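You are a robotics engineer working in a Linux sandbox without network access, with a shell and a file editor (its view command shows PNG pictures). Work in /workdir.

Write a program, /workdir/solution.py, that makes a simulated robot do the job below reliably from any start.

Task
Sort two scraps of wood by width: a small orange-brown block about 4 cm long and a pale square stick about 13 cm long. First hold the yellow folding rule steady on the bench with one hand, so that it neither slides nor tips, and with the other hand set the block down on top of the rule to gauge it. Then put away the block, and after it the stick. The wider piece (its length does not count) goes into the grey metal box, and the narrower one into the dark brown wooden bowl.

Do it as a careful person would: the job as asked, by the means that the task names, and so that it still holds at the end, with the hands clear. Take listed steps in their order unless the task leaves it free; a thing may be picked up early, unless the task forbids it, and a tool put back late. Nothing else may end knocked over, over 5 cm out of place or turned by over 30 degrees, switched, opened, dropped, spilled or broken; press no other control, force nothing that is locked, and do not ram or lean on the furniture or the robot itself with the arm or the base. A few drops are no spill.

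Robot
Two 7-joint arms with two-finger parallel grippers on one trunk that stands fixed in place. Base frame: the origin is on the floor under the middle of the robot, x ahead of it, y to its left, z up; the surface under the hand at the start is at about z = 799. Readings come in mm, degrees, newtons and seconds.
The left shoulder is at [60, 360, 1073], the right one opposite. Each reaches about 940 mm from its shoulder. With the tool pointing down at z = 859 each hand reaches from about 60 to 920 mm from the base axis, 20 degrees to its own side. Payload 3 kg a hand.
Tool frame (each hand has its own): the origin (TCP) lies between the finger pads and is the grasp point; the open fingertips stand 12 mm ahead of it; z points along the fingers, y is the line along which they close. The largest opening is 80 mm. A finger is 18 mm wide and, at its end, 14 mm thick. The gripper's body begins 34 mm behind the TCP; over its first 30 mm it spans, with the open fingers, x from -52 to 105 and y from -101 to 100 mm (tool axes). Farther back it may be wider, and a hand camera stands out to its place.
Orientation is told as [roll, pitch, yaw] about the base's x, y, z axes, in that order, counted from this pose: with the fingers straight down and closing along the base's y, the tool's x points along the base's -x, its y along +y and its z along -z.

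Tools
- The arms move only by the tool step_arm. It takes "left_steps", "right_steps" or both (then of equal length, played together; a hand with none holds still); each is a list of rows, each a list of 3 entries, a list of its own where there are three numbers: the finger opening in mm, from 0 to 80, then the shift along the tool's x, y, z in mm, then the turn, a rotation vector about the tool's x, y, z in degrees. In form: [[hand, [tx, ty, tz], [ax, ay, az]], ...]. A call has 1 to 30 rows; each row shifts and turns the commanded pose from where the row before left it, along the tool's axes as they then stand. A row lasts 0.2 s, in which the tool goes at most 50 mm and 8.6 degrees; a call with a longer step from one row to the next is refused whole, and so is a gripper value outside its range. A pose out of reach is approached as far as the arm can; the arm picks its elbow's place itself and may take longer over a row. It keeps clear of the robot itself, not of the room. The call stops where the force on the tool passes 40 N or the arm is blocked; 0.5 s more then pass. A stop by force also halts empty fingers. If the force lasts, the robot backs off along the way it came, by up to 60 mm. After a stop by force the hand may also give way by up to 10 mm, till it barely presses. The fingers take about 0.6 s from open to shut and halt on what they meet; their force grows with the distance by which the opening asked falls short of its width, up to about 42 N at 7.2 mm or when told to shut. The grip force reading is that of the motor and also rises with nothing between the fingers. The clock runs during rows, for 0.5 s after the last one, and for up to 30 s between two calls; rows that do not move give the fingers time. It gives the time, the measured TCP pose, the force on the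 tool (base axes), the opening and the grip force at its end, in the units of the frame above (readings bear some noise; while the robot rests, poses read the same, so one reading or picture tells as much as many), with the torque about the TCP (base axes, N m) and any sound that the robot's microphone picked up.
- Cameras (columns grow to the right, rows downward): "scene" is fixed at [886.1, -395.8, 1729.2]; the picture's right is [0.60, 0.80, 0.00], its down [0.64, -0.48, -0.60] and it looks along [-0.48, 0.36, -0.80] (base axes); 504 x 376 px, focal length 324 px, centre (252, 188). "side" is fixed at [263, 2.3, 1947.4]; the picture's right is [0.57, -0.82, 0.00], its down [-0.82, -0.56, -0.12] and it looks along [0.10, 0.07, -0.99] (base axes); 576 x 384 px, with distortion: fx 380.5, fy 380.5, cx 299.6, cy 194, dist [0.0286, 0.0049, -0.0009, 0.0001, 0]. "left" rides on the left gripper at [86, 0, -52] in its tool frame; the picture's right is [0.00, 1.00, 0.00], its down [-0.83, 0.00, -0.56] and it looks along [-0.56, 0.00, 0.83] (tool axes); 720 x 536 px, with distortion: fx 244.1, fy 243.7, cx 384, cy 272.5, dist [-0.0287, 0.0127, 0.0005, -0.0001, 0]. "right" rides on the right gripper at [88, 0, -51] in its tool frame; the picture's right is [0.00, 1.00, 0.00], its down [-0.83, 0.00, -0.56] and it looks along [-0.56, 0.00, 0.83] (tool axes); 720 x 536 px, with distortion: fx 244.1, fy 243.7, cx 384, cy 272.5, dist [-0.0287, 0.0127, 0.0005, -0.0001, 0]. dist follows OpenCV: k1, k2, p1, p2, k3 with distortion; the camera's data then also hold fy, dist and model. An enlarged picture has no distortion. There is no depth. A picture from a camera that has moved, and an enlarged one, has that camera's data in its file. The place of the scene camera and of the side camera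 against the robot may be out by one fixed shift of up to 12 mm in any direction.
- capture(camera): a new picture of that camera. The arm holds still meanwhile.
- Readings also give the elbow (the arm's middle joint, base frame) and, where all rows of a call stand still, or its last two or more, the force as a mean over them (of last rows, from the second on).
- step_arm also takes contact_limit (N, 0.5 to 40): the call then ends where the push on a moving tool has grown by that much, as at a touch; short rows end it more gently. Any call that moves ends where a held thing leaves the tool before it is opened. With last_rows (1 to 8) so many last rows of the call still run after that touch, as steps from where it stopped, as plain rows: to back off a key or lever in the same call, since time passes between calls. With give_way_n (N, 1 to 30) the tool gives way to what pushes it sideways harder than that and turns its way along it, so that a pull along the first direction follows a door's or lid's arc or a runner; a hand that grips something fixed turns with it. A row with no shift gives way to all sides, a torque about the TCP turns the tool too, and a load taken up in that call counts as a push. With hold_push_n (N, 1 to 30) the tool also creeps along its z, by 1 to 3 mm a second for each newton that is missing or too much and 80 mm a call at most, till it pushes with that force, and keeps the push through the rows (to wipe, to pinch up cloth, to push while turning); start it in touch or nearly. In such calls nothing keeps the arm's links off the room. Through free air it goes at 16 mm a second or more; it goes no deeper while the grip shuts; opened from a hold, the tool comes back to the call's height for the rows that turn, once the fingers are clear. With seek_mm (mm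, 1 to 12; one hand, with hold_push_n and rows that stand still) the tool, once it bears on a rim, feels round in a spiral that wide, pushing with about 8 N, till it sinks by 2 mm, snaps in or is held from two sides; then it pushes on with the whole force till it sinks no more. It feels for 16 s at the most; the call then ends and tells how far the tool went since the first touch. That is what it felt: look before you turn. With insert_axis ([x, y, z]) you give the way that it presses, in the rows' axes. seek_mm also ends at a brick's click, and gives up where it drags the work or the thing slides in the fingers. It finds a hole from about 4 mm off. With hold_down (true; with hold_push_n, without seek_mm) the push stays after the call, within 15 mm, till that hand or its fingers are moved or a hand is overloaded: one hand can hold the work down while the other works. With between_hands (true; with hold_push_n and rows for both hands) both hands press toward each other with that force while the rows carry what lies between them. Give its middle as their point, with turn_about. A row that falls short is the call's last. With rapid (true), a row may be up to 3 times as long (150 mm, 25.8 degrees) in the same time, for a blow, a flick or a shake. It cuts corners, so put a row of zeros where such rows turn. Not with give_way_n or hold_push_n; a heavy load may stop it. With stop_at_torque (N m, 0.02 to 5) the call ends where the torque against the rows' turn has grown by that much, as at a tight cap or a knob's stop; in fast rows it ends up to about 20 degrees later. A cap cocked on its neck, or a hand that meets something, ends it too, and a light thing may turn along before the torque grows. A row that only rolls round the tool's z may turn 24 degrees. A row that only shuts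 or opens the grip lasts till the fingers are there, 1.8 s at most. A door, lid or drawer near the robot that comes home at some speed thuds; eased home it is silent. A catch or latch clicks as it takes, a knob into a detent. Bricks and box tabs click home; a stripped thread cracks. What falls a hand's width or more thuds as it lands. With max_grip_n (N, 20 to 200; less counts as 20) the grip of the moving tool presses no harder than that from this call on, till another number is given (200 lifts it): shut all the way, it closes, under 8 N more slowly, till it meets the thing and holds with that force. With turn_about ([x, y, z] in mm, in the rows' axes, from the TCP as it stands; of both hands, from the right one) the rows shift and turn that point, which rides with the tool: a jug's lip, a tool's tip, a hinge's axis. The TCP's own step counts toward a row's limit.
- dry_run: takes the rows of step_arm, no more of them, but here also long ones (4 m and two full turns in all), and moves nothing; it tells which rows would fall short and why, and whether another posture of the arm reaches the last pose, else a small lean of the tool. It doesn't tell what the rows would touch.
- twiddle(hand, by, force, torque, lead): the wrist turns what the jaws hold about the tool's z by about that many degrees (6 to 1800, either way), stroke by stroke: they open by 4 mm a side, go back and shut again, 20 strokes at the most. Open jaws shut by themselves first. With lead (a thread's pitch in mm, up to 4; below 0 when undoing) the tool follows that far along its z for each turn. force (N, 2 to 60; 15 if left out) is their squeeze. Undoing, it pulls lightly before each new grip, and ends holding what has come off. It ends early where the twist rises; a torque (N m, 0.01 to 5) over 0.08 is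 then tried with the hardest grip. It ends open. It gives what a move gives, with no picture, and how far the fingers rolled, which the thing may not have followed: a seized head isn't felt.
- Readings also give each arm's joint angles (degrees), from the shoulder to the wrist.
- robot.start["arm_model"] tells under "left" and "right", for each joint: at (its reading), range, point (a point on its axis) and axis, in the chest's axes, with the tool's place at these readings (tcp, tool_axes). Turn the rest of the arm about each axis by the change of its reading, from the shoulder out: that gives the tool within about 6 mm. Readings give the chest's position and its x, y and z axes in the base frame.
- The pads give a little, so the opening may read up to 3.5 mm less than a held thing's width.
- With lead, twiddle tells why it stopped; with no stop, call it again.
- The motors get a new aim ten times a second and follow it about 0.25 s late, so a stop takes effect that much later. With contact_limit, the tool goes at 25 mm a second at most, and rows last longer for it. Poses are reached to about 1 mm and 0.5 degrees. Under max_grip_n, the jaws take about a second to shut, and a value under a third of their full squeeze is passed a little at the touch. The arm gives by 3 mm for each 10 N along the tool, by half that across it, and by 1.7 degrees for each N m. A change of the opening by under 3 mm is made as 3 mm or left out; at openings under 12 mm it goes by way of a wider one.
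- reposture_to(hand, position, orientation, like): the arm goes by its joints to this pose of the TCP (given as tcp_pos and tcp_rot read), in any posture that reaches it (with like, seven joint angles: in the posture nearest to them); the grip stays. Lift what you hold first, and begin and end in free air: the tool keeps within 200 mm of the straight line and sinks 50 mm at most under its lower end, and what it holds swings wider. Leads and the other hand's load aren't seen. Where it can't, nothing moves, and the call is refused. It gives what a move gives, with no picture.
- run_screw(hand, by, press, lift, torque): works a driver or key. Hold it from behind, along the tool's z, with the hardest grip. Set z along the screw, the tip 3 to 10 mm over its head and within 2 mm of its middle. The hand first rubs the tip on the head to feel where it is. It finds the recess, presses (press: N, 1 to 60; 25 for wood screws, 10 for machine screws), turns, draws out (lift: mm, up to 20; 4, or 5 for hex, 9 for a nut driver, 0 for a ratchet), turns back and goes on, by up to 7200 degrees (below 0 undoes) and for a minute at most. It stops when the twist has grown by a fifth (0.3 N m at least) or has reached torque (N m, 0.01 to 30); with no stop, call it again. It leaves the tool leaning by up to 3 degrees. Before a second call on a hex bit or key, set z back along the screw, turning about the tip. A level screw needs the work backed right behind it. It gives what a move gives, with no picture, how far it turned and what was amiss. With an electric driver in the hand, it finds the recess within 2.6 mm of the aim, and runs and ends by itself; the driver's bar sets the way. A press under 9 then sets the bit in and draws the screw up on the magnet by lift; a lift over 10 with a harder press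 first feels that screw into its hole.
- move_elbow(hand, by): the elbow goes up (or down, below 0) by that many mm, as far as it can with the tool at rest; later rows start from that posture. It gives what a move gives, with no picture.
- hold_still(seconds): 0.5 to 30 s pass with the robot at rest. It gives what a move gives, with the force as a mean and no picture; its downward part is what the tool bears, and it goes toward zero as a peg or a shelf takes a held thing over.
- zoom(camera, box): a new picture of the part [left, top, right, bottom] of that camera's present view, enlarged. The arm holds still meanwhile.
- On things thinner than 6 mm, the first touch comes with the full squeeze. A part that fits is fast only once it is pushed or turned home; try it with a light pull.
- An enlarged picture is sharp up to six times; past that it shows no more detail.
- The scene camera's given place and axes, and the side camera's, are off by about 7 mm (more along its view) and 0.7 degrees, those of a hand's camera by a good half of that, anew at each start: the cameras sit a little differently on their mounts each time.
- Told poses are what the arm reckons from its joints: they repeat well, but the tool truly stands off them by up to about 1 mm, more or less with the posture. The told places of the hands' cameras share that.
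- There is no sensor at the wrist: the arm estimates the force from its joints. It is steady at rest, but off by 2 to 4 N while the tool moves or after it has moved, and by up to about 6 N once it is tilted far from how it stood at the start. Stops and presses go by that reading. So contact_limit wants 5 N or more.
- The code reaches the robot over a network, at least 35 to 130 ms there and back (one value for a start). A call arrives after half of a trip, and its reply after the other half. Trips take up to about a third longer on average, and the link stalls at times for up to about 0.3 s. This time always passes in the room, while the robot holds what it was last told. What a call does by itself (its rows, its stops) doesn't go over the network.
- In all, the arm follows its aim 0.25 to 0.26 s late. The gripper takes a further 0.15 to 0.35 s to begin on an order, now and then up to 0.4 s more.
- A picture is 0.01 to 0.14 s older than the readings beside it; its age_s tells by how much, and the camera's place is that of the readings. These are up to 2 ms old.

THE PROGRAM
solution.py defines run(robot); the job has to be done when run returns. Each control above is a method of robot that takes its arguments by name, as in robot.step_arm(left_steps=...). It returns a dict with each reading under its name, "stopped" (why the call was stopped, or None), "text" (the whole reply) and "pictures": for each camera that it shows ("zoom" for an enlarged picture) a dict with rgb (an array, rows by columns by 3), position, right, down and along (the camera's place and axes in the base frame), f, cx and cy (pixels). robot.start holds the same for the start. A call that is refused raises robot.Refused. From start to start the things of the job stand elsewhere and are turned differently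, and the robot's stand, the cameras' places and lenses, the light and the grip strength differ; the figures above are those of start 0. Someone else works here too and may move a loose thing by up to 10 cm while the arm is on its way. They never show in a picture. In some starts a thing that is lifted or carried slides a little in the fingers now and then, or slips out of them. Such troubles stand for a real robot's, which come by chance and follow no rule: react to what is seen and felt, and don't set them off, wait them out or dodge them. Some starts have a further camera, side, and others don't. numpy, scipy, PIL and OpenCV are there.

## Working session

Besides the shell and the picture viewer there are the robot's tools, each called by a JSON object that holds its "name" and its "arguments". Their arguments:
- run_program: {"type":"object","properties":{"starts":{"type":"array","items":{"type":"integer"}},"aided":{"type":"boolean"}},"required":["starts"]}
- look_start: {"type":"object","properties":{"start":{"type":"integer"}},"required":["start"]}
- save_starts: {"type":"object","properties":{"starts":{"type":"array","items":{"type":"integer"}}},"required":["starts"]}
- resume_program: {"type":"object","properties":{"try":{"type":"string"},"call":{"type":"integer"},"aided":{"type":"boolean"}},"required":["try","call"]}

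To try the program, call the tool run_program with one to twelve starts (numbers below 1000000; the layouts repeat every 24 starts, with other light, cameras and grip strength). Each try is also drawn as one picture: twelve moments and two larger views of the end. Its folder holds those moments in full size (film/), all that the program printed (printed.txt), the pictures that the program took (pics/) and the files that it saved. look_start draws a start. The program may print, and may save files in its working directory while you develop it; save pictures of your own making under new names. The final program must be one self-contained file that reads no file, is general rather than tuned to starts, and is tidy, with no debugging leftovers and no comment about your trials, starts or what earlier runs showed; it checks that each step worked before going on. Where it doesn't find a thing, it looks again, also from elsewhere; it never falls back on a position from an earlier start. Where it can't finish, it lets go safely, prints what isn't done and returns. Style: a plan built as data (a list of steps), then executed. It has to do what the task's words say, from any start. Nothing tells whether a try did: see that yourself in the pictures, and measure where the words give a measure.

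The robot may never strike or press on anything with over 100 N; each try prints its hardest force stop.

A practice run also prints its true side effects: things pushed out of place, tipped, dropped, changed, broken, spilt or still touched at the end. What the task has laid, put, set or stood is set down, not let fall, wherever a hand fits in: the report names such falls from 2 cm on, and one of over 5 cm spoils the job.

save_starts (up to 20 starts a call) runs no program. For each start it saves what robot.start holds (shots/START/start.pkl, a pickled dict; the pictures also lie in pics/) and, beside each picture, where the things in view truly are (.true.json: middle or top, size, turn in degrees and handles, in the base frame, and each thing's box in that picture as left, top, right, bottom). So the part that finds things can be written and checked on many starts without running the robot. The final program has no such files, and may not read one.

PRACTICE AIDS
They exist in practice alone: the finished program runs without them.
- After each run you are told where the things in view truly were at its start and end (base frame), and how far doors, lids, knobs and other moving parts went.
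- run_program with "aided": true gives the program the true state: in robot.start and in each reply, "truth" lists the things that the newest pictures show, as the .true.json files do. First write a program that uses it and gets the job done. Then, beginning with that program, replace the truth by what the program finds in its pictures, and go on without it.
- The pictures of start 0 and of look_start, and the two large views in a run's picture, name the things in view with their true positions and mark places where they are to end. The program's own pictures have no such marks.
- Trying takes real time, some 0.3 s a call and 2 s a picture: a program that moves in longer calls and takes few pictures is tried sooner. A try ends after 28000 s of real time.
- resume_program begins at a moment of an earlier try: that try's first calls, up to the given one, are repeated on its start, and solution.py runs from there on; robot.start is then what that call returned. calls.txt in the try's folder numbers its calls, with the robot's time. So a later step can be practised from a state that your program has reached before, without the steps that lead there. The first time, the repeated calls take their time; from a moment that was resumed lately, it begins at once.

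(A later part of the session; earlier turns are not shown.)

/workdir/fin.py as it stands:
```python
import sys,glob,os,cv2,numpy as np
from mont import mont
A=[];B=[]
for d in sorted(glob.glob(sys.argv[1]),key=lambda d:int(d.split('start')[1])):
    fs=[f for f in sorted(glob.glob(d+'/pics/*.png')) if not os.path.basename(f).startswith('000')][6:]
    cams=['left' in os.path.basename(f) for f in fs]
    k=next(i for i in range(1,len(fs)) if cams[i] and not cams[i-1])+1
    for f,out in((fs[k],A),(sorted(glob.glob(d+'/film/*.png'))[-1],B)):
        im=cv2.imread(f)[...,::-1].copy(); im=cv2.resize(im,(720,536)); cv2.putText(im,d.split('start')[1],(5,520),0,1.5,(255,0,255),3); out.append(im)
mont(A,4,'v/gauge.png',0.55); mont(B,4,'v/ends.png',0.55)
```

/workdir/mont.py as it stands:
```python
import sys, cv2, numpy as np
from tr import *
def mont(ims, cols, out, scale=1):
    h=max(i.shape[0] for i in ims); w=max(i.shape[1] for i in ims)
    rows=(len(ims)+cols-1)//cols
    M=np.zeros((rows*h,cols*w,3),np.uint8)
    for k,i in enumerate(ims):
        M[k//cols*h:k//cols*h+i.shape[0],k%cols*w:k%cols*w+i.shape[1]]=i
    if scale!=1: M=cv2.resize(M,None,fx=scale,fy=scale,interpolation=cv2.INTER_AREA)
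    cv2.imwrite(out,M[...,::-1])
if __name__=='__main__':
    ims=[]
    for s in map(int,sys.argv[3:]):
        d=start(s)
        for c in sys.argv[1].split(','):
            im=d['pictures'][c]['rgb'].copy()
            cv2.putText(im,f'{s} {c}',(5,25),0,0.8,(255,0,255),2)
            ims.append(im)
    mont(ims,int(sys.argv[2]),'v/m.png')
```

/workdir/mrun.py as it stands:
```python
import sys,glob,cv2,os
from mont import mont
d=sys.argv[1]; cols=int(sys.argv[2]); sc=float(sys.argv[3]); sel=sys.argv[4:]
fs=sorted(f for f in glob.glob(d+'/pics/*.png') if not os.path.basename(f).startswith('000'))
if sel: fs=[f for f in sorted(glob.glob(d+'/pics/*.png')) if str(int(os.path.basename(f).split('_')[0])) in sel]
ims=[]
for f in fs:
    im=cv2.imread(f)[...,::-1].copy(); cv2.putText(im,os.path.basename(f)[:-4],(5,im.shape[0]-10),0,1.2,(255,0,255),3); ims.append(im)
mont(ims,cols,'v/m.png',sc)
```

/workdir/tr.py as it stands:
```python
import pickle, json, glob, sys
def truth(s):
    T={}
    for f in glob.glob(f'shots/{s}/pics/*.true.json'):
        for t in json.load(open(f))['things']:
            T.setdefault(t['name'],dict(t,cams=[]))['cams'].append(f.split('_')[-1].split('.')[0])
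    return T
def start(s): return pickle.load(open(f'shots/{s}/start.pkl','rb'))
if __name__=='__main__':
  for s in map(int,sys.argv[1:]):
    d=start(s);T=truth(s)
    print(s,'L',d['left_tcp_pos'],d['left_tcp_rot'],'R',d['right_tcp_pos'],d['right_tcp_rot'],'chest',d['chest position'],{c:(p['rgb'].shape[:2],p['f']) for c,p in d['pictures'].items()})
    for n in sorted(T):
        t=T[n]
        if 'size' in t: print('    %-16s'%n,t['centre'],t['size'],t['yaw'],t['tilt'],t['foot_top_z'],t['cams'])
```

View /workdir/v/gauge.png

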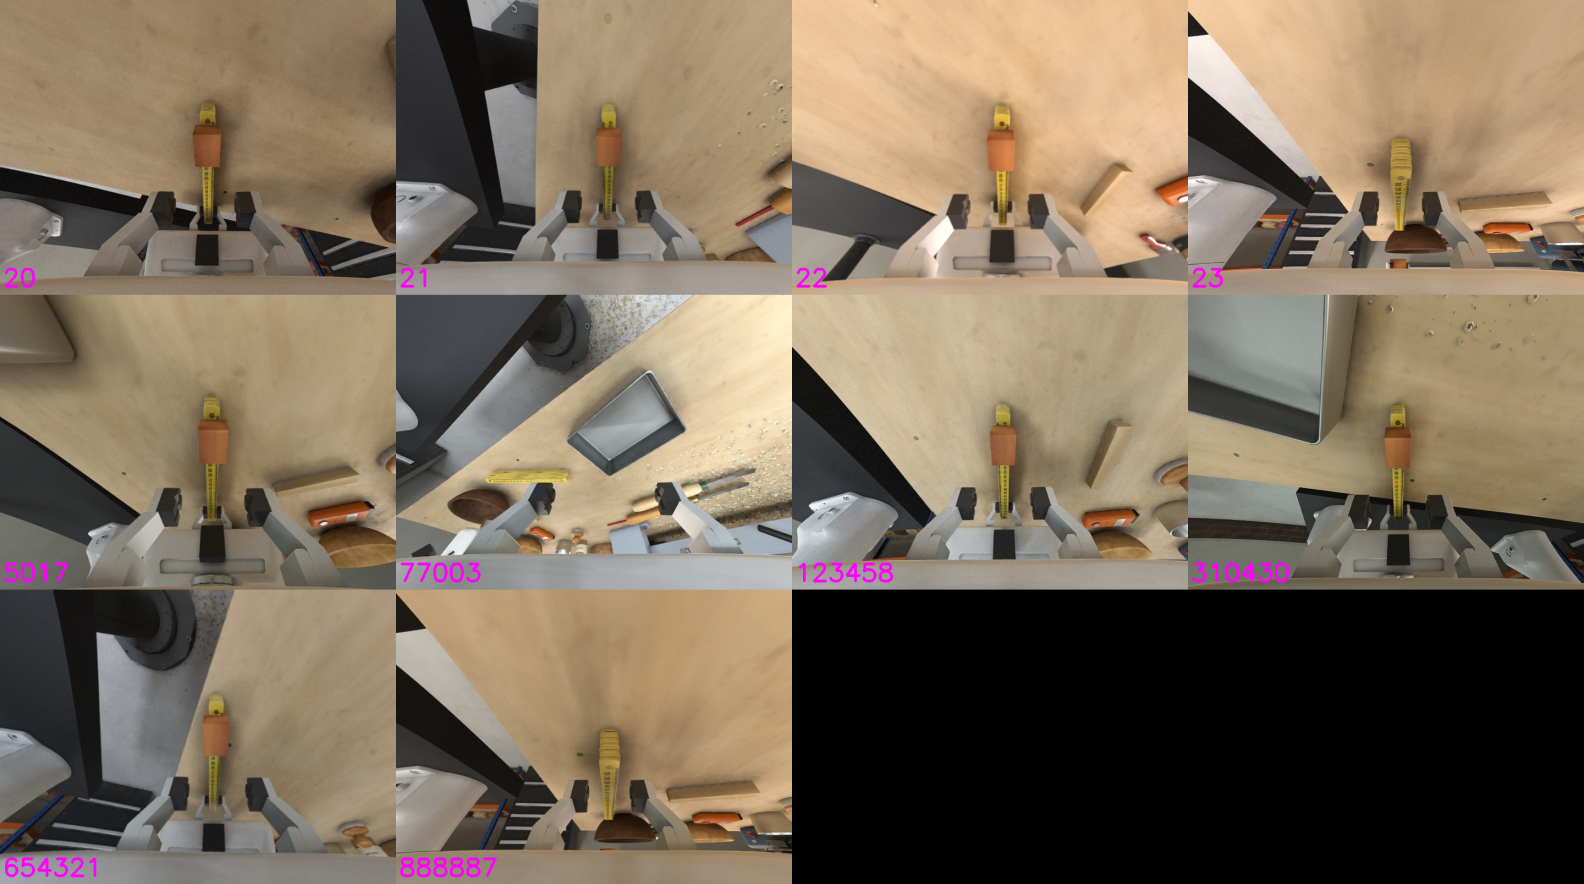

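View /workdir/v/ends.png

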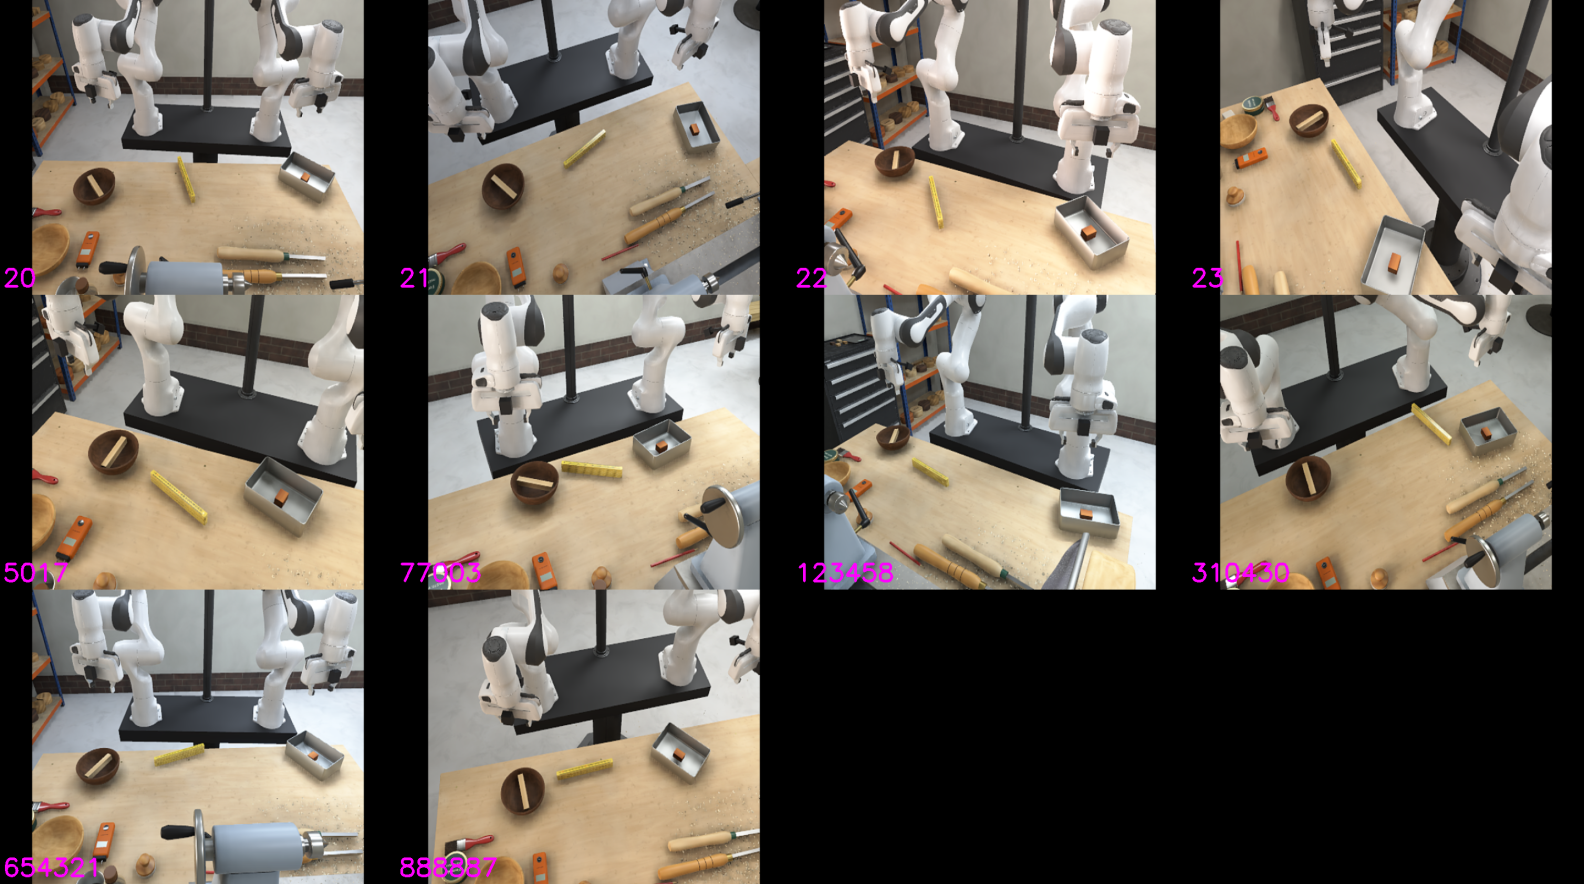

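```bash
cd /workdir && for s in 23 888887 77003; do ls runs/029_start$s/pics | grep png | sed 's/.png//' | tr '\n' ' '; echo; done; python - <<'E'
import glob,os,cv2
from mont import mont
A=[]
for s,skip in((23,6),(888887,6),(77003,14)):
    d=f'runs/029_start{s}'
    fs=[f for f in sorted(glob.glob(d+'/pics/*.png')) if not os.path.basename(f).startswith('000')][skip:]
    cams=['left' in os.path.basename(f) for f in fs]
    k=[i for i in range(1,len(fs)) if cams[i]!=cams[i-1]][1]
    for f in (fs[k],fs[k+1],fs[k+5],fs[k+6]):
        im=cv2.imread(f)[...,::-1].copy(); im=cv2.resize(im,(720,536)); cv2.putText(im,f'{s} '+os.path.basename(f)[:-4],(5,520),0,1.3,(255,0,255),3); A.append(im)
mont(A,4,'v/gauge2.png',0.5)
E
python mrun.py runs/029_start77003 3 0.6 2 3 5 6 8 9 10 11
```

```text
000_left 000_right 000_scene 000_side 002_left 003_right 006_left 007_right 009_left 010_right 015_right 020_right 027_right 042_left 048_left 060_right 069_right 073_right 080_right 100_right 105_right 115_right 122_right 126_right 132_right 143_right 148_right 158_right 
000_left 000_right 000_scene 000_side 002_left 003_right 006_left 007_right 009_left 010_right 015_right 020_right 027_right 041_left 047_left 059_right 069_right 073_right 079_right 098_right 103_right 113_right 121_right 125_right 131_right 140_right 144_right 154_right 
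000_left 000_right 000_scene 000_side 002_left 003_right 006_left 007_right 009_left 010_right 015_right 020_right 024_right 042_left 047_left 052_left 059_left 071_right 082_right 086_right 093_right 112_right 117_right 127_right 134_right 138_right 145_right 155_right 159_right 170_right Traceback (most recent call last):
  File "<stdin>", line 8, in <module>
IndexError: list index out of range
```

View /workdir/v/gauge2.png

```text
The path /workdir/v/gauge2.png does not exist. Please provide a valid path.
```

View /workdir/v/m.png

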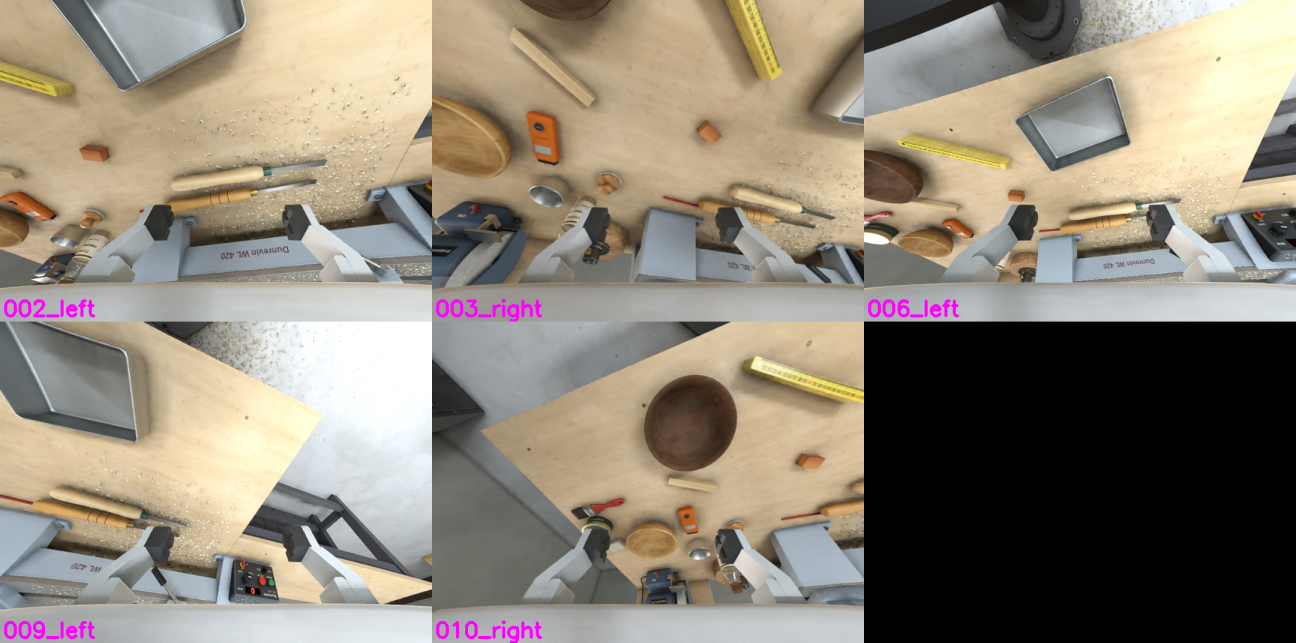

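```bash
cd /workdir && python - <<'E'
import cv2
from mont import mont
A=[]
for s,n in((23,'069_right'),(888887,'069_right'),(77003,'082_right'),(77003,'042_left'),(77003,'052_left'),(77003,'059_left')):
    im=cv2.imread(f'runs/029_start{s}/pics/{n}.png')[...,::-1].copy(); im=cv2.resize(im,(720,536)); cv2.putText(im,f'{s} {n}',(5,520),0,1.3,(255,0,255),3); A.append(im)
mont(A,3,'v/gauge2.png',0.6)
E
md5sum solution.py runs/029_start20/solution.py; cat runs/029*/printed.txt | sort | uniq -c
```

```text
d3b4e63ad1eec134fdde61141dfdddea  solution.py
d3b4e63ad1eec134fdde61141dfdddea  runs/029_start20/solution.py
     10 Done: the block was gauged on the rule and both pieces are put away.
```

View /workdir/v/gauge2.png

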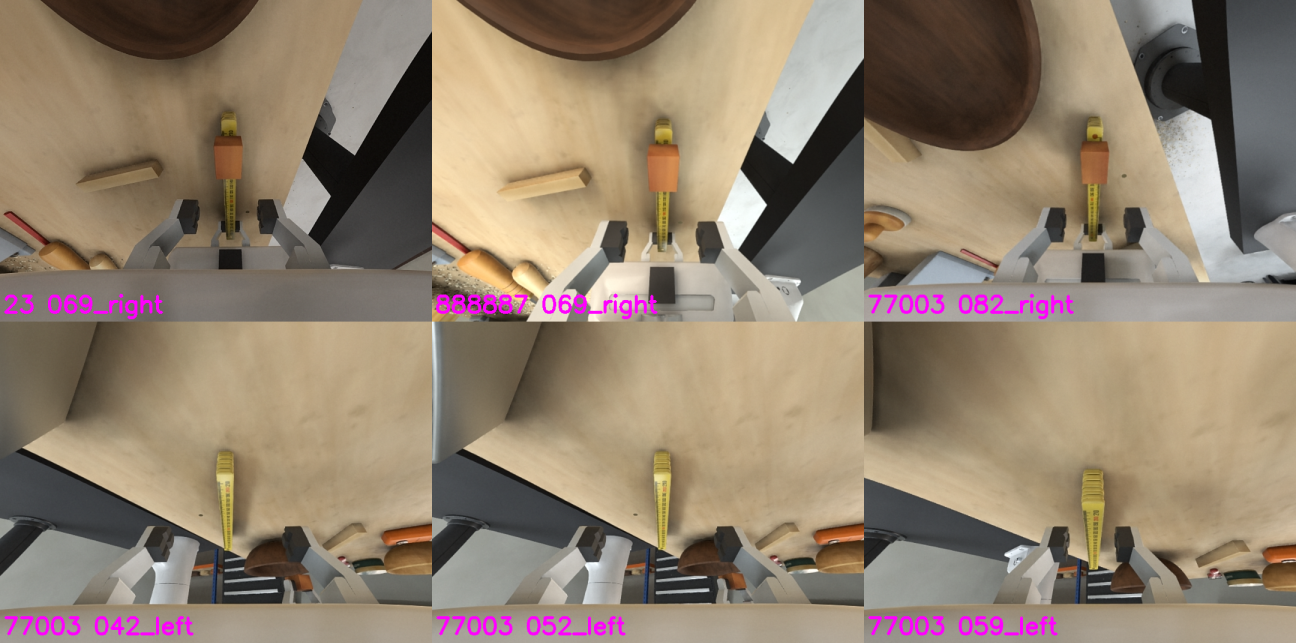

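{"name": "run_program", "arguments": {"starts": [96000,48003,120005,360006,480007,600008,720010,840013,960015,24016,72018,144019]}}

```text
start 96000: the program ran to its end; ended at 192 s after 137 calls; force stops 0; side effects: none; picture: runs/030_start96000/film.png
truly, at the start (base frame, mm): folding rule middle [398.0, 105.0, 811.0], turned 105.0 degrees; wood offcut middle [615.0, 300.0, 806.0], turned -146.0 degrees; offcut tray middle [376.0, 468.0, 824.0], turned -92.0 degrees; ash pen blank middle [730.0, -166.0, 804.0], turned 128.0 degrees; walnut bowl middle [492.0, -318.0, 825.0], turned 110.0 degrees
truly, at the end (base frame, mm): folding rule middle [399.0, 106.0, 811.0], turned 105.0 degrees; wood offcut middle [376.0, 468.0, 810.0], turned 178.0 degrees; offcut tray middle [376.0, 468.0, 824.0], turned -92.0 degrees; ash pen blank middle [492.0, -317.0, 835.0], turned 169.0 degrees; walnut bowl middle [492.0, -318.0, 825.0], turned 110.0 degrees; paint brush middle [620.0, -586.0, 800.0], turned -87.0 degrees; meter power button middle [718.0, -329.0, 816.0], slid to -0.0 (shut 0.0, open 2.0); wax tin lid middle [696.0, -625.0, 825.0], turned -89.0 degrees; wax tin middle [696.0, -625.0, 811.0], turned -89.0 degrees; moisture meter middle [760.0, -329.0, 805.0], turned 1.0 degrees; skew scraper middle [755.0, 327.0, 811.0], turned 89.0 degrees; oak bowl middle [783.0, -463.0, 822.0], turned -89.0 degrees
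truly, parts that move: meter power button slides from 0 (shut) to 2 (open) mm: -0 at the start, -0 to -0 on the way, -0 at the end; tailstock lock lever turns from 0 (shut) to 80 (open) degrees: -0 at the start, -0 to -0 on the way, -0 at the end; banjo lock lever turns from 0 (shut) to 70 (open) degrees: -0 at the start, -0 to -0 on the way, -0 at the end; tailstock handwheel turns from 0 (shut) to 9000 (open) degrees: 0 at the start, 0 to 0 on the way, 0 at the end; tailstock slides from 0 (shut) to 380 (open) mm: 0 at the start, 0 to 0 on the way, 0 at the end; cherry faceplate screw turns from 0 (shut) to 180 (open) degrees: 0 at the start, 0 to 0 on the way, 0 at the end
Done: the block was gauged on the rule and both pieces are put away.

start 48003: the program ran to its end; ended at 188 s after 137 calls; force stops 0; side effects: none; picture: runs/030_start48003/film.png
truly, at the start (base frame, mm): folding rule middle [477.0, 108.0, 822.0], turned -33.0 degrees; wood offcut middle [652.0, 180.0, 817.0], turned 38.0 degrees; offcut tray middle [438.0, 575.0, 835.0], turned -162.0 degrees; ash pen blank middle [615.0, -115.0, 815.0], turned -14.0 degrees; walnut bowl middle [513.0, -338.0, 836.0], turned 56.0 degrees; skew scraper middle [751.0, 313.0, 823.0], turned 91.0 degrees; meter power button middle [730.0, -344.0, 828.0], slid to -0.0 (shut 0.0, open 2.0); moisture meter middle [771.0, -343.0, 816.0], turned 3.0 degrees; dovetail scraper middle [817.0, 276.0, 823.0], turned 94.0 degrees; felt buffer middle [840.0, -194.0, 829.0], turned -87.0 degrees
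truly, at the end (base frame, mm): folding rule middle [478.0, 108.0, 822.0], turned -33.0 degrees; wood offcut middle [441.0, 575.0, 821.0], turned 18.0 degrees; offcut tray middle [438.0, 575.0, 835.0], turned -162.0 degrees; ash pen blank middle [513.0, -338.0, 846.0], turned -8.0 degrees; walnut bowl middle [513.0, -338.0, 836.0], turned 56.0 degrees; paint brush middle [638.0, -604.0, 812.0], turned -85.0 degrees; meter power button middle [730.0, -344.0, 828.0], slid to -0.0 (shut 0.0, open 2.0); wax tin lid middle [715.0, -640.0, 837.0], turned -87.0 degrees; skew scraper middle [751.0, 313.0, 823.0], turned 91.0 degrees
truly, parts that move: meter power button slides from 0 (shut) to 2 (open) mm: -0 at the start, -0 to -0 on the way, -0 at the end; tailstock lock lever turns from 0 (shut) to 80 (open) degrees: -0 at the start, -0 to -0 on the way, -0 at the end; banjo lock lever turns from 0 (shut) to 70 (open) degrees: -0 at the start, -0 to -0 on the way, -0 at the end
Done: the block was gauged on the rule and both pieces are put away.

start 120005: the program ran to its end; ended at 190 s after 135 calls; force stops 0; side effects: none; picture: runs/030_start120005/film.png
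truly, at the start (base frame, mm): folding rule middle [445.0, -128.0, 827.0], turned 140.0 degrees; wood offcut middle [694.0, 226.0, 822.0], turned -159.0 degrees; offcut tray middle [583.0, 391.0, 840.0], turned 78.0 degrees; ash pen blank middle [631.0, -293.0, 820.0], turned -106.0 degrees; walnut bowl middle [458.0, -456.0, 841.0], turned 36.0 degrees; skew scraper middle [825.0, 206.0, 827.0], turned 84.0 degrees; meter power button middle [733.0, -445.0, 833.0], slid to -0.0 (shut 0.0, open 2.0); moisture meter middle [775.0, -447.0, 821.0], turned -4.0 degrees; dovetail scraper middle [887.0, 163.0, 827.0], turned 87.0 degrees; oil bottle cap middle [960.0, -369.0, 963.0], turned -94.0 degrees; felt buffer middle [859.0, -307.0, 834.0], turned -94.0 degrees; oak bowl middle [786.0, -583.0, 839.0], turned -94.0 degrees
truly, at the end (base frame, mm): folding rule middle [446.0, -127.0, 827.0], turned 140.0 degrees; wood offcut middle [582.0, 389.0, 826.0], turned 169.0 degrees; offcut tray middle [583.0, 391.0, 840.0], turned 78.0 degrees; ash pen blank middle [458.0, -456.0, 851.0], turned -135.0 degrees; walnut bowl middle [458.0, -456.0, 841.0], turned 36.0 degrees; meter power button middle [733.0, -445.0, 833.0], slid to -0.0 (shut 0.0, open 2.0); paint brush middle [614.0, -693.0, 817.0], turned -92.0 degrees; moisture meter middle [775.0, -447.0, 821.0], turned -4.0 degrees
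truly, parts that move: meter power button slides from 0 (shut) to 2 (open) mm: -0 at the start, -0 to -0 on the way, -0 at the end; tailstock lock lever turns from 0 (shut) to 80 (open) degrees: -0 at the start, -0 to -0 on the way, -0 at the end; banjo lock lever turns from 0 (shut) to 70 (open) degrees: -0 at the start, -0 to -0 on the way, -0 at the end
Done: the block was gauged on the rule and both pieces are put away.

start 360006: the program ran to its end; ended at 187 s after 138 calls; force stops 0; side effects: none; picture: runs/030_start360006/film.png
truly, at the start (base frame, mm): folding rule middle [431.0, 35.0, 813.0], turned 71.0 degrees; wood offcut middle [603.0, 508.0, 808.0], turned 147.0 degrees; offcut tray middle [415.0, 392.0, 826.0], turned 137.0 degrees; ash pen blank middle [779.0, -187.0, 806.0], turned -86.0 degrees; walnut bowl middle [529.0, -302.0, 827.0], turned -11.0 degrees; tailstock lock lever middle [965.0, 12.0, 1025.0], turned to -0.0 degrees (shut 0.0, open 80.0); oil bottle cap middle [966.0, -256.0, 949.0], turned -86.0 degrees; felt buffer middle [857.0, -209.0, 820.0], turned -86.0 degrees; meter power button middle [750.0, -361.0, 819.0], slid to -0.0 (shut 0.0, open 2.0); moisture meter middle [792.0, -358.0, 807.0], turned 4.0 degrees; finishing oil bottle middle [966.0, -256.0, 875.0], turned -86.0 degrees; pencil middle [866.0, 33.0, 800.0], turned 90.0 degrees; tailstock handwheel middle [1062.0, -48.0, 1176.0], turned to 0.0 degrees (shut 0.0, open 9000.0); tailstock middle [1063.0, 36.0, 1051.0], slid to 0.0 (shut 0.0, open 380.0); oil cup middle [932.0, -344.0, 819.0], turned -86.0 degrees; tailstock quill middle [1055.0, 64.0, 1174.0], slid to 0.0 (shut 0.0, open 75.0)
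truly, at the end (base frame, mm): folding rule middle [432.0, 35.0, 813.0], turned 71.0 degrees; wood offcut middle [415.0, 393.0, 812.0], turned 136.0 degrees; offcut tray middle [415.0, 392.0, 826.0], turned 137.0 degrees; ash pen blank middle [529.0, -302.0, 837.0], turned -123.0 degrees; walnut bowl middle [529.0, -302.0, 827.0], turned -11.0 degrees; paint brush middle [665.0, -622.0, 803.0], turned -84.0 degrees; meter power button middle [750.0, -361.0, 819.0], slid to -0.0 (shut 0.0, open 2.0)
truly, parts that move: tailstock lock lever turns from 0 (shut) to 80 (open) degrees: -0 at the start, -0 to -0 on the way, -0 at the end; meter power button slides from 0 (shut) to 2 (open) mm: -0 at the start, -0 to -0 on the way, -0 at the end; tailstock handwheel turns from 0 (shut) to 9000 (open) degrees: 0 at the start, 0 to 0 on the way, 0 at the end; tailstock slides from 0 (shut) to 380 (open) mm: 0 at the start, 0 to 0 on the way, 0 at the end; tailstock quill slides from 0 (shut) to 75 (open) mm: 0 at the start, 0 to 0 on the way, 0 at the end; banjo lock lever turns from 0 (shut) to 70 (open) degrees: -0 at the start, -0 to -0 on the way, -0 at the end; tool rest stem slides from 0 (shut) to 35 (open) mm: -0 at the start, -0 to -0 on the way, -0 at the end; speed dial turns from 0 (shut) to 270 (open) degrees: 60 at the start, 60 to 60 on the way, 60 at the end
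Done: the block was gauged on the rule and both pieces are put away.

start 480007: the program ran to its end; ended at 175 s after 129 calls; force stops 0; side effects: none; picture: runs/030_start480007/film.png
truly, at the start (base frame, mm): folding rule middle [463.0, -53.0, 821.0], turned 161.0 degrees; wood offcut middle [660.0, -34.0, 816.0], turned 1.0 degrees; offcut tray middle [591.0, 246.0, 834.0], turned -128.0 degrees; ash pen blank middle [660.0, -253.0, 814.0], turned -3.0 degrees; walnut bowl middle [547.0, -449.0, 835.0], turned 96.0 degrees; skew scraper middle [808.0, 325.0, 821.0], turned 90.0 degrees; dovetail scraper middle [874.0, 287.0, 821.0], turned 93.0 degrees; tailstock lock lever middle [1005.0, 33.0, 1033.0], turned to -0.0 degrees (shut 0.0, open 80.0); pencil middle [908.0, 57.0, 808.0], turned 88.0 degrees; meter power button middle [777.0, -332.0, 827.0], slid to -0.0 (shut 0.0, open 2.0); tailstock quill middle [1097.0, 81.0, 1182.0], slid to 0.0 (shut 0.0, open 75.0)
truly, at the end (base frame, mm): folding rule middle [463.0, -52.0, 821.0], turned 161.0 degrees; wood offcut middle [591.0, 246.0, 820.0], turned -38.0 degrees; offcut tray middle [591.0, 246.0, 834.0], turned -128.0 degrees; ash pen blank middle [545.0, -449.0, 845.0], turned -7.0 degrees; walnut bowl middle [546.0, -449.0, 835.0], turned 96.0 degrees; paint brush middle [681.0, -590.0, 810.0], turned -86.0 degrees
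truly, parts that move: tailstock lock lever turns from 0 (shut) to 80 (open) degrees: -0 at the start, -0 to -0 on the way, -0 at the end; meter power button slides from 0 (shut) to 2 (open) mm: -0 at the start, -0 to -0 on the way, -0 at the end; tailstock quill slides from 0 (shut) to 75 (open) mm: 0 at the start, 0 to 0 on the way, 0 at the end; banjo lock lever turns from 0 (shut) to 70 (open) degrees: -0 at the start, -0 to -0 on the way, -0 at the end
Done: the block was gauged on the rule and both pieces are put away.

start 600008: the program ran to its end; ended at 190 s after 127 calls; force stops 0; side effects: none; picture: runs/030_start600008/film.png
truly, at the start (base frame, mm): folding rule middle [353.0, 194.0, 809.0], turned 91.0 degrees; wood offcut middle [648.0, 56.0, 804.0], turned 50.0 degrees; offcut tray middle [376.0, 537.0, 822.0], turned -109.0 degrees; ash pen blank middle [718.0, -204.0, 802.0], turned -112.0 degrees; walnut bowl middle [444.0, -485.0, 823.0], turned -59.0 degrees; meter power button middle [705.0, -355.0, 815.0], slid to -0.0 (shut 0.0, open 2.0); moisture meter middle [746.0, -354.0, 803.0], turned 1.0 degrees; felt buffer middle [820.0, -208.0, 816.0], turned -89.0 degrees; oil bottle cap middle [925.0, -262.0, 946.0], turned -89.0 degrees; skew scraper middle [746.0, 301.0, 810.0], turned 89.0 degrees; finishing oil bottle middle [925.0, -262.0, 871.0], turned -89.0 degrees; dovetail scraper middle [811.0, 262.0, 810.0], turned 92.0 degrees; oak bowl middle [769.0, -489.0, 821.0], turned -89.0 degrees; tailstock lock lever middle [938.0, 7.0, 1022.0], turned to -0.0 degrees (shut 0.0, open 80.0)
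truly, at the end (base frame, mm): folding rule middle [354.0, 195.0, 809.0], turned 91.0 degrees; wood offcut middle [376.0, 538.0, 808.0], turned 161.0 degrees; offcut tray middle [376.0, 537.0, 822.0], turned -109.0 degrees; ash pen blank middle [443.0, -485.0, 833.0], turned -149.0 degrees; walnut bowl middle [444.0, -485.0, 823.0], turned -59.0 degrees; paint brush middle [605.0, -611.0, 799.0], turned -87.0 degrees; meter power button middle [705.0, -355.0, 815.0], slid to -0.0 (shut 0.0, open 2.0); wax tin lid middle [681.0, -650.0, 824.0], turned -89.0 degrees; moisture meter middle [746.0, -354.0, 803.0], turned 1.0 degrees; wax tin middle [681.0, -650.0, 809.0], turned -89.0 degrees; oak bowl middle [769.0, -489.0, 821.0], turned -89.0 degrees; skew scraper middle [746.0, 301.0, 810.0], turned 89.0 degrees
truly, parts that move: meter power button slides from 0 (shut) to 2 (open) mm: -0 at the start, -0 to -0 on the way, -0 at the end; tailstock lock lever turns from 0 (shut) to 80 (open) degrees: -0 at the start, -0 to -0 on the way, -0 at the end; tailstock slides from 0 (shut) to 380 (open) mm: 0 at the start, 0 to 0 on the way, 0 at the end; banjo lock lever turns from 0 (shut) to 70 (open) degrees: -0 at the start, -0 to -0 on the way, -0 at the end; tailstock handwheel turns from 0 (shut) to 9000 (open) degrees: 0 at the start, 0 to 0 on the way, 0 at the end; cherry faceplate screw turns from 0 (shut) to 180 (open) degrees: 0 at the start, 0 to 0 on the way, 0 at the end
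Done: the block was gauged on the rule and both pieces are put away.

start 720010: the program ran to its end; ended at 199 s after 136 calls; force stops 0; side effects: none; picture: runs/030_start720010/film.png
truly, at the start (base frame, mm): folding rule middle [434.0, 121.0, 810.0], turned 46.0 degrees; wood offcut middle [572.0, 123.0, 805.0], turned 33.0 degrees; offcut tray middle [394.0, 420.0, 823.0], turned 155.0 degrees; ash pen blank middle [689.0, -148.0, 803.0], turned 79.0 degrees; walnut bowl middle [422.0, -243.0, 824.0], turned 79.0 degrees; tailstock lock lever middle [914.0, 12.0, 1022.0], turned to -0.0 degrees (shut 0.0, open 80.0); oil bottle cap middle [903.0, -256.0, 946.0], turned -89.0 degrees; tailstock handwheel middle [1009.0, -52.0, 1173.0], turned to 0.0 degrees (shut 0.0, open 9000.0); banjo lock lever middle [860.0, 479.0, 932.0], turned to -0.0 degrees (shut 0.0, open 70.0); skew scraper middle [719.0, 305.0, 810.0], turned 89.0 degrees; felt buffer middle [797.0, -204.0, 817.0], turned -89.0 degrees; tool rest lock handle middle [936.0, 491.0, 1055.0], turned to -0.0 degrees (shut 0.0, open 50.0); finishing oil bottle middle [903.0, -256.0, 872.0], turned -89.0 degrees; tool rest stem middle [923.0, 539.0, 1064.0], slid to -0.0 (shut 0.0, open 35.0); tailstock middle [1013.0, 31.0, 1048.0], slid to 0.0 (shut 0.0, open 380.0); dovetail scraper middle [785.0, 267.0, 810.0], turned 92.0 degrees
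truly, at the end (base frame, mm): folding rule middle [434.0, 122.0, 810.0], turned 46.0 degrees; wood offcut middle [395.0, 420.0, 809.0], turned -24.0 degrees; offcut tray middle [394.0, 420.0, 823.0], turned 155.0 degrees; ash pen blank middle [422.0, -244.0, 834.0], turned 66.0 degrees; walnut bowl middle [422.0, -244.0, 824.0], turned 79.0 degrees; paint brush middle [586.0, -609.0, 799.0], turned -87.0 degrees; meter power button middle [683.0, -351.0, 816.0], slid to -0.0 (shut 0.0, open 2.0); wax tin lid middle [662.0, -647.0, 824.0], turned -89.0 degrees; moisture meter middle [725.0, -351.0, 804.0], turned 1.0 degrees; oak bowl middle [748.0, -485.0, 821.0], turned -89.0 degrees; wax tin middle [662.0, -647.0, 810.0], turned -89.0 degrees; skew scraper middle [719.0, 305.0, 810.0], turned 89.0 degrees
truly, parts that move: tailstock lock lever turns from 0 (shut) to 80 (open) degrees: -0 at the start, -0 to -0 on the way, -0 at the end; tailstock handwheel turns from 0 (shut) to 9000 (open) degrees: 0 at the start, 0 to 0 on the way, 0 at the end; banjo lock lever turns from 0 (shut) to 70 (open) degrees: -0 at the start, -0 to -0 on the way, -0 at the end; tool rest lock handle turns from 0 (shut) to 50 (open) degrees: -0 at the start, -0 to -0 on the way, -0 at the end; tool rest stem slides from 0 (shut) to 35 (open) mm: -0 at the start, -0 to -0 on the way, -0 at the end; tailstock slides from 0 (shut) to 380 (open) mm: 0 at the start, 0 to 0 on the way, 0 at the end; meter power button slides from 0 (shut) to 2 (open) mm: -0 at the start, -0 to -0 on the way, -0 at the end; cherry faceplate screw turns from 0 (shut) to 180 (open) degrees: 0 at the start, 0 to 0 on the way, 0 at the end
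Done: the block was gauged on the rule and both pieces are put away.

start 840013: the program ran to its end; ended at 195 s after 134 calls; force stops 0; side effects: none; picture: runs/030_start840013/film.png
truly, at the start (base frame, mm): folding rule middle [369.0, -45.0, 826.0], turned 107.0 degrees; wood offcut middle [612.0, 96.0, 821.0], turned 2.0 degrees; offcut tray middle [560.0, 257.0, 839.0], turned -19.0 degrees; ash pen blank middle [672.0, -189.0, 819.0], turned -24.0 degrees; walnut bowl middle [432.0, -301.0, 840.0], turned -173.0 degrees; skew scraper middle [752.0, 200.0, 826.0], turned 82.0 degrees; meter power button middle [639.0, -448.0, 831.0], slid to -0.0 (shut 0.0, open 2.0); dovetail scraper middle [813.0, 154.0, 826.0], turned 85.0 degrees; moisture meter middle [680.0, -452.0, 820.0], turned -6.0 degrees; felt buffer middle [769.0, -315.0, 833.0], turned -96.0 degrees; oil bottle cap middle [869.0, -380.0, 962.0], turned -96.0 degrees; tailstock lock lever middle [911.0, -114.0, 1038.0], turned to -0.0 degrees (shut 0.0, open 80.0)
truly, at the end (base frame, mm): folding rule middle [369.0, -45.0, 826.0], turned 107.0 degrees; wood offcut middle [563.0, 258.0, 825.0], turned 159.0 degrees; offcut tray middle [560.0, 257.0, 839.0], turned -19.0 degrees; ash pen blank middle [431.0, -300.0, 850.0], turned -16.0 degrees; walnut bowl middle [431.0, -301.0, 840.0], turned -174.0 degrees; meter power button middle [639.0, -448.0, 831.0], slid to -0.0 (shut 0.0, open 2.0); moisture meter middle [680.0, -452.0, 820.0], turned -6.0 degrees; paint brush middle [512.0, -691.0, 815.0], turned -94.0 degrees; oak bowl middle [688.0, -588.0, 837.0], turned -96.0 degrees; wax tin lid middle [582.0, -739.0, 840.0], turned -96.0 degrees; wax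 tin middle [582.0, -739.0, 826.0], turned -96.0 degrees
truly, parts that move: meter power button slides from 0 (shut) to 2 (open) mm: -0 at the start, -0 to -0 on the way, -0 at the end; tailstock lock lever turns from 0 (shut) to 80 (open) degrees: -0 at the start, -0 to -0 on the way, -0 at the end; banjo lock lever turns from 0 (shut) to 70 (open) degrees: -0 at the start, -0 to -0 on the way, -0 at the end; tailstock slides from 0 (shut) to 380 (open) mm: 0 at the start, 0 to 0 on the way, 0 at the end; cherry faceplate screw turns from 0 (shut) to 180 (open) degrees: 0 at the start, 0 to 0 on the way, 0 at the end
Done: the block was gauged on the rule and both pieces are put away.

start 960015: the program ran to its end; ended at 190 s after 142 calls; force stops 0; side effects: none; picture: runs/030_start960015/film.png
truly, at the start (base frame, mm): folding rule middle [493.0, -6.0, 822.0], turned 150.0 degrees; wood offcut middle [677.0, 88.0, 817.0], turned 164.0 degrees; offcut tray middle [449.0, 227.0, 835.0], turned 75.0 degrees; ash pen blank middle [631.0, -396.0, 815.0], turned 84.0 degrees; walnut bowl middle [492.0, -445.0, 836.0], turned 0.0 degrees; skew scraper middle [738.0, 325.0, 822.0], turned 93.0 degrees; meter power button middle [747.0, -332.0, 827.0], slid to -0.0 (shut 0.0, open 2.0); dovetail scraper middle [806.0, 292.0, 822.0], turned 96.0 degrees; pencil middle [854.0, 64.0, 808.0], turned 91.0 degrees; moisture meter middle [788.0, -328.0, 816.0], turned 5.0 degrees
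truly, at the end (base frame, mm): folding rule middle [492.0, -7.0, 822.0], turned 150.0 degrees; wood offcut middle [448.0, 227.0, 821.0], turned 165.0 degrees; offcut tray middle [449.0, 227.0, 835.0], turned 75.0 degrees; ash pen blank middle [491.0, -444.0, 846.0], turned 168.0 degrees; walnut bowl middle [491.0, -445.0, 836.0], turned 0.0 degrees; paint brush middle [667.0, -595.0, 811.0], turned -83.0 degrees; meter power button middle [747.0, -332.0, 827.0], slid to -0.0 (shut 0.0, open 2.0); skew scraper middle [738.0, 325.0, 822.0], turned 93.0 degrees
truly, parts that move: meter power button slides from 0 (shut) to 2 (open) mm: -0 at the start, -0 to -0 on the way, -0 at the end; tailstock lock lever turns from 0 (shut) to 80 (open) degrees: -0 at the start, -0 to -0 on the way, -0 at the end; tailstock slides from 0 (shut) to 380 (open) mm: 0 at the start, 0 to 0 on the way, 0 at the end; tailstock quill slides from 0 (shut) to 75 (open) mm: 0 at the start, 0 to 0 on the way, 0 at the end
Done: the block was gauged on the rule and both pieces are put away.

start 24016: the program ran to its end; ended at 183 s after 137 calls; force stops 0; side effects: none; picture: runs/030_start24016/film.png
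truly, at the start (base frame, mm): folding rule middle [477.0, 23.0, 820.0], turned 162.0 degrees; wood offcut middle [585.0, 257.0, 815.0], turned 140.0 degrees; offcut tray middle [444.0, 315.0, 833.0], turned 81.0 degrees; ash pen blank middle [697.0, -151.0, 813.0], turned 95.0 degrees; walnut bowl middle [460.0, -281.0, 834.0], turned 134.0 degrees; skew scraper middle [746.0, 375.0, 821.0], turned 92.0 degrees; meter power button middle [748.0, -283.0, 826.0], slid to -0.0 (shut 0.0, open 2.0); dovetail scraper middle [814.0, 340.0, 821.0], turned 95.0 degrees; moisture meter middle [789.0, -279.0, 814.0], turned 5.0 degrees; banjo lock lever middle [878.0, 557.0, 942.0], turned to -0.0 degrees (shut 0.0, open 70.0); tool rest lock handle middle [953.0, 573.0, 1065.0], turned to -0.0 degrees (shut 0.0, open 50.0); felt buffer middle [853.0, -129.0, 827.0], turned -85.0 degrees; oil bottle cap middle [962.0, -175.0, 957.0], turned -85.0 degrees; tailstock lock lever middle [958.0, 93.0, 1032.0], turned to -0.0 degrees (shut 0.0, open 80.0)
truly, at the end (base frame, mm): folding rule middle [477.0, 23.0, 820.0], turned 161.0 degrees; wood offcut middle [443.0, 316.0, 819.0], turned 171.0 degrees; offcut tray middle [444.0, 315.0, 833.0], turned 81.0 degrees; ash pen blank middle [460.0, -282.0, 844.0], turned 70.0 degrees; walnut bowl middle [460.0, -281.0, 834.0], turned 134.0 degrees; paint brush middle [665.0, -545.0, 810.0], turned -83.0 degrees; skew scraper middle [746.0, 375.0, 821.0], turned 92.0 degrees; wax tin lid middle [743.0, -579.0, 835.0], turned -85.0 degrees; meter power button middle [748.0, -283.0, 826.0], slid to -0.0 (shut 0.0, open 2.0)
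truly, parts that move: meter power button slides from 0 (shut) to 2 (open) mm: -0 at the start, -0 to -0 on the way, -0 at the end; banjo lock lever turns from 0 (shut) to 70 (open) degrees: -0 at the start, -0 to -0 on the way, -0 at the end; tool rest lock handle turns from 0 (shut) to 50 (open) degrees: -0 at the start, -0 to -0 on the way, -0 at the end; tailstock lock lever turns from 0 (shut) to 80 (open) degrees: -0 at the start, -0 to -0 on the way, -0 at the end; cherry faceplate screw turns from 0 (shut) to 180 (open) degrees: 0 at the start, 0 to 0 on the way, 0 at the end
Done: the block was gauged on the rule and both pieces are put away.

start 72018: the program ran to its end; ended at 205 s after 136 calls; force stops 0; side effects: none; picture: runs/030_start72018/film.png
truly, at the start (base frame, mm): folding rule middle [378.0, 73.0, 821.0], turned -7.0 degrees; wood offcut middle [576.0, 304.0, 816.0], turned 52.0 degrees; offcut tray middle [449.0, 479.0, 834.0], turned 158.0 degrees; ash pen blank middle [572.0, -213.0, 814.0], turned 148.0 degrees; walnut bowl middle [414.0, -541.0, 835.0], turned 128.0 degrees; oil bottle cap middle [894.0, -259.0, 958.0], turned -90.0 degrees; tailstock lock lever middle [909.0, 10.0, 1034.0], turned to -0.0 degrees (shut 0.0, open 80.0); felt buffer middle [789.0, -204.0, 828.0], turned -90.0 degrees; meter power button middle [673.0, -350.0, 827.0], slid to -0.0 (shut 0.0, open 2.0); finishing oil bottle middle [894.0, -259.0, 883.0], turned -90.0 degrees; tailstock handwheel middle [1003.0, -56.0, 1185.0], turned to 0.0 degrees (shut 0.0, open 9000.0); moisture meter middle [714.0, -350.0, 815.0], turned 0.0 degrees; tailstock middle [1008.0, 27.0, 1059.0], slid to 0.0 (shut 0.0, open 380.0); oil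 cup middle [855.0, -344.0, 827.0], turned -90.0 degrees; pencil middle [812.0, 36.0, 808.0], turned 86.0 degrees; tailstock quill middle [1002.0, 56.0, 1182.0], slid to 0.0 (shut 0.0, open 75.0)
truly, at the end (base frame, mm): folding rule middle [378.0, 73.0, 821.0], turned -7.0 degrees; wood offcut middle [451.0, 478.0, 820.0], turned 158.0 degrees; offcut tray middle [449.0, 479.0, 834.0], turned 158.0 degrees; ash pen blank middle [414.0, -541.0, 846.0], turned 143.0 degrees; walnut bowl middle [414.0, -541.0, 835.0], turned 128.0 degrees; paint brush middle [572.0, -606.0, 811.0], turned -88.0 degrees; meter power button middle [673.0, -350.0, 827.0], slid to -0.0 (shut 0.0, open 2.0); wax tin lid middle [647.0, -646.0, 836.0], turned -90.0 degrees; moisture meter middle [714.0, -350.0, 815.0], turned 0.0 degrees; oak bowl middle [736.0, -485.0, 833.0], turned -90.0 degrees; wax tin middle [647.0, -646.0, 821.0], turned -90.0 degrees; skew scraper middle [718.0, 305.0, 822.0], turned 88.0 degrees
truly, parts that move: tailstock lock lever turns from 0 (shut) to 80 (open) degrees: -0 at the start, -0 to -0 on the way, -0 at the end; meter power button slides from 0 (shut) to 2 (open) mm: -0 at the start, -0 to -0 on the way, -0 at the end; tailstock handwheel turns from 0 (shut) to 9000 (open) degrees: 0 at the start, 0 to 0 on the way, 0 at the end; tailstock slides from 0 (shut) to 380 (open) mm: 0 at the start, 0 to 0 on the way, 0 at the end; tailstock quill slides from 0 (shut) to 75 (open) mm: 0 at the start, 0 to 0 on the way, 0 at the end; banjo lock lever turns from 0 (shut) to 70 (open) degrees: -0 at the start, -0 to -0 on the way, -0 at the end; tool rest lock handle turns from 0 (shut) to 50 (open) degrees: -0 at the start, -0 to -0 on the way, -0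 at the end
Done: the block was gauged on the rule and both pieces are put away.

start 144019: the program ran to its end; ended at 180 s after 136 calls; force stops 0; side effects: none; picture: runs/030_start144019/film.png
truly, at the start (base frame, mm): folding rule middle [449.0, -63.0, 817.0], turned 173.0 degrees; wood offcut middle [721.0, -42.0, 812.0], turned 141.0 degrees; offcut tray middle [473.0, 481.0, 830.0], turned -84.0 degrees; ash pen blank middle [704.0, -168.0, 810.0], turned -168.0 degrees; walnut bowl middle [404.0, -500.0, 831.0], turned -16.0 degrees; meter power button middle [716.0, -418.0, 823.0], slid to -0.0 (shut 0.0, open 2.0); skew scraper middle [780.0, 236.0, 817.0], turned 87.0 degrees; moisture meter middle [758.0, -419.0, 811.0], turned -1.0 degrees; dovetail scraper middle [844.0, 195.0, 817.0], turned 90.0 degrees; tailstock lock lever middle [962.0, -65.0, 1029.0], turned to -0.0 degrees (shut 0.0, open 80.0)
truly, at the end (base frame, mm): folding rule middle [449.0, -63.0, 817.0], turned 174.0 degrees; wood offcut middle [473.0, 481.0, 816.0], turned -173.0 degrees; offcut tray middle [473.0, 481.0, 830.0], turned -84.0 degrees; ash pen blank middle [403.0, -500.0, 842.0], turned -178.0 degrees; walnut bowl middle [403.0, -500.0, 831.0], turned -17.0 degrees; meter power button middle [716.0, -418.0, 823.0], slid to -0.0 (shut 0.0, open 2.0); paint brush middle [608.0, -671.0, 806.0], turned -89.0 degrees; moisture meter middle [758.0, -419.0, 811.0], turned -1.0 degrees
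truly, parts that move: meter power button slides from 0 (shut) to 2 (open) mm: -0 at the start, -0 to -0 on the way, -0 at the end; tailstock lock lever turns from 0 (shut) to 80 (open) degrees: -0 at the start, -0 to -0 on the way, -0 at the end; banjo lock lever turns from 0 (shut) to 70 (open) degrees: -0 at the start, -0 to -0 on the way, -0 at the end; tailstock slides from 0 (shut) to 380 (open) mm: 0 at the start, 0 to 0 on the way, 0 at the end; tailstock quill slides from 0 (shut) to 75 (open) mm: 0 at the start, 0 to 0 on the way, 0 at the end; tailstock handwheel turns from 0 (shut) to 9000 (open) degrees: 0 at the start, 0 to 0 on the way, 0 at the end
Done: the block was gauged on the rule and both pieces are put away.
```

```bash
cd /workdir && sed -i 's/k=next(i for i in range(1,len(fs)) if cams\[i\] and not cams\[i-1\])+1/k=[i for i in range(1,len(fs)) if cams[i]!=cams[i-1]][1]+1/; s/0\.55/0.45/g' fin.py && python fin.py 'runs/030*'; md5sum solution.py runs/030_start96000/solution.py; cat runs/030*/printed.txt | sort | uniq -c
```

```text
d3b4e63ad1eec134fdde61141dfdddea  solution.py
d3b4e63ad1eec134fdde61141dfdddea  runs/030_start96000/solution.py
     12 Done: the block was gauged on the rule and both pieces are put away.
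```

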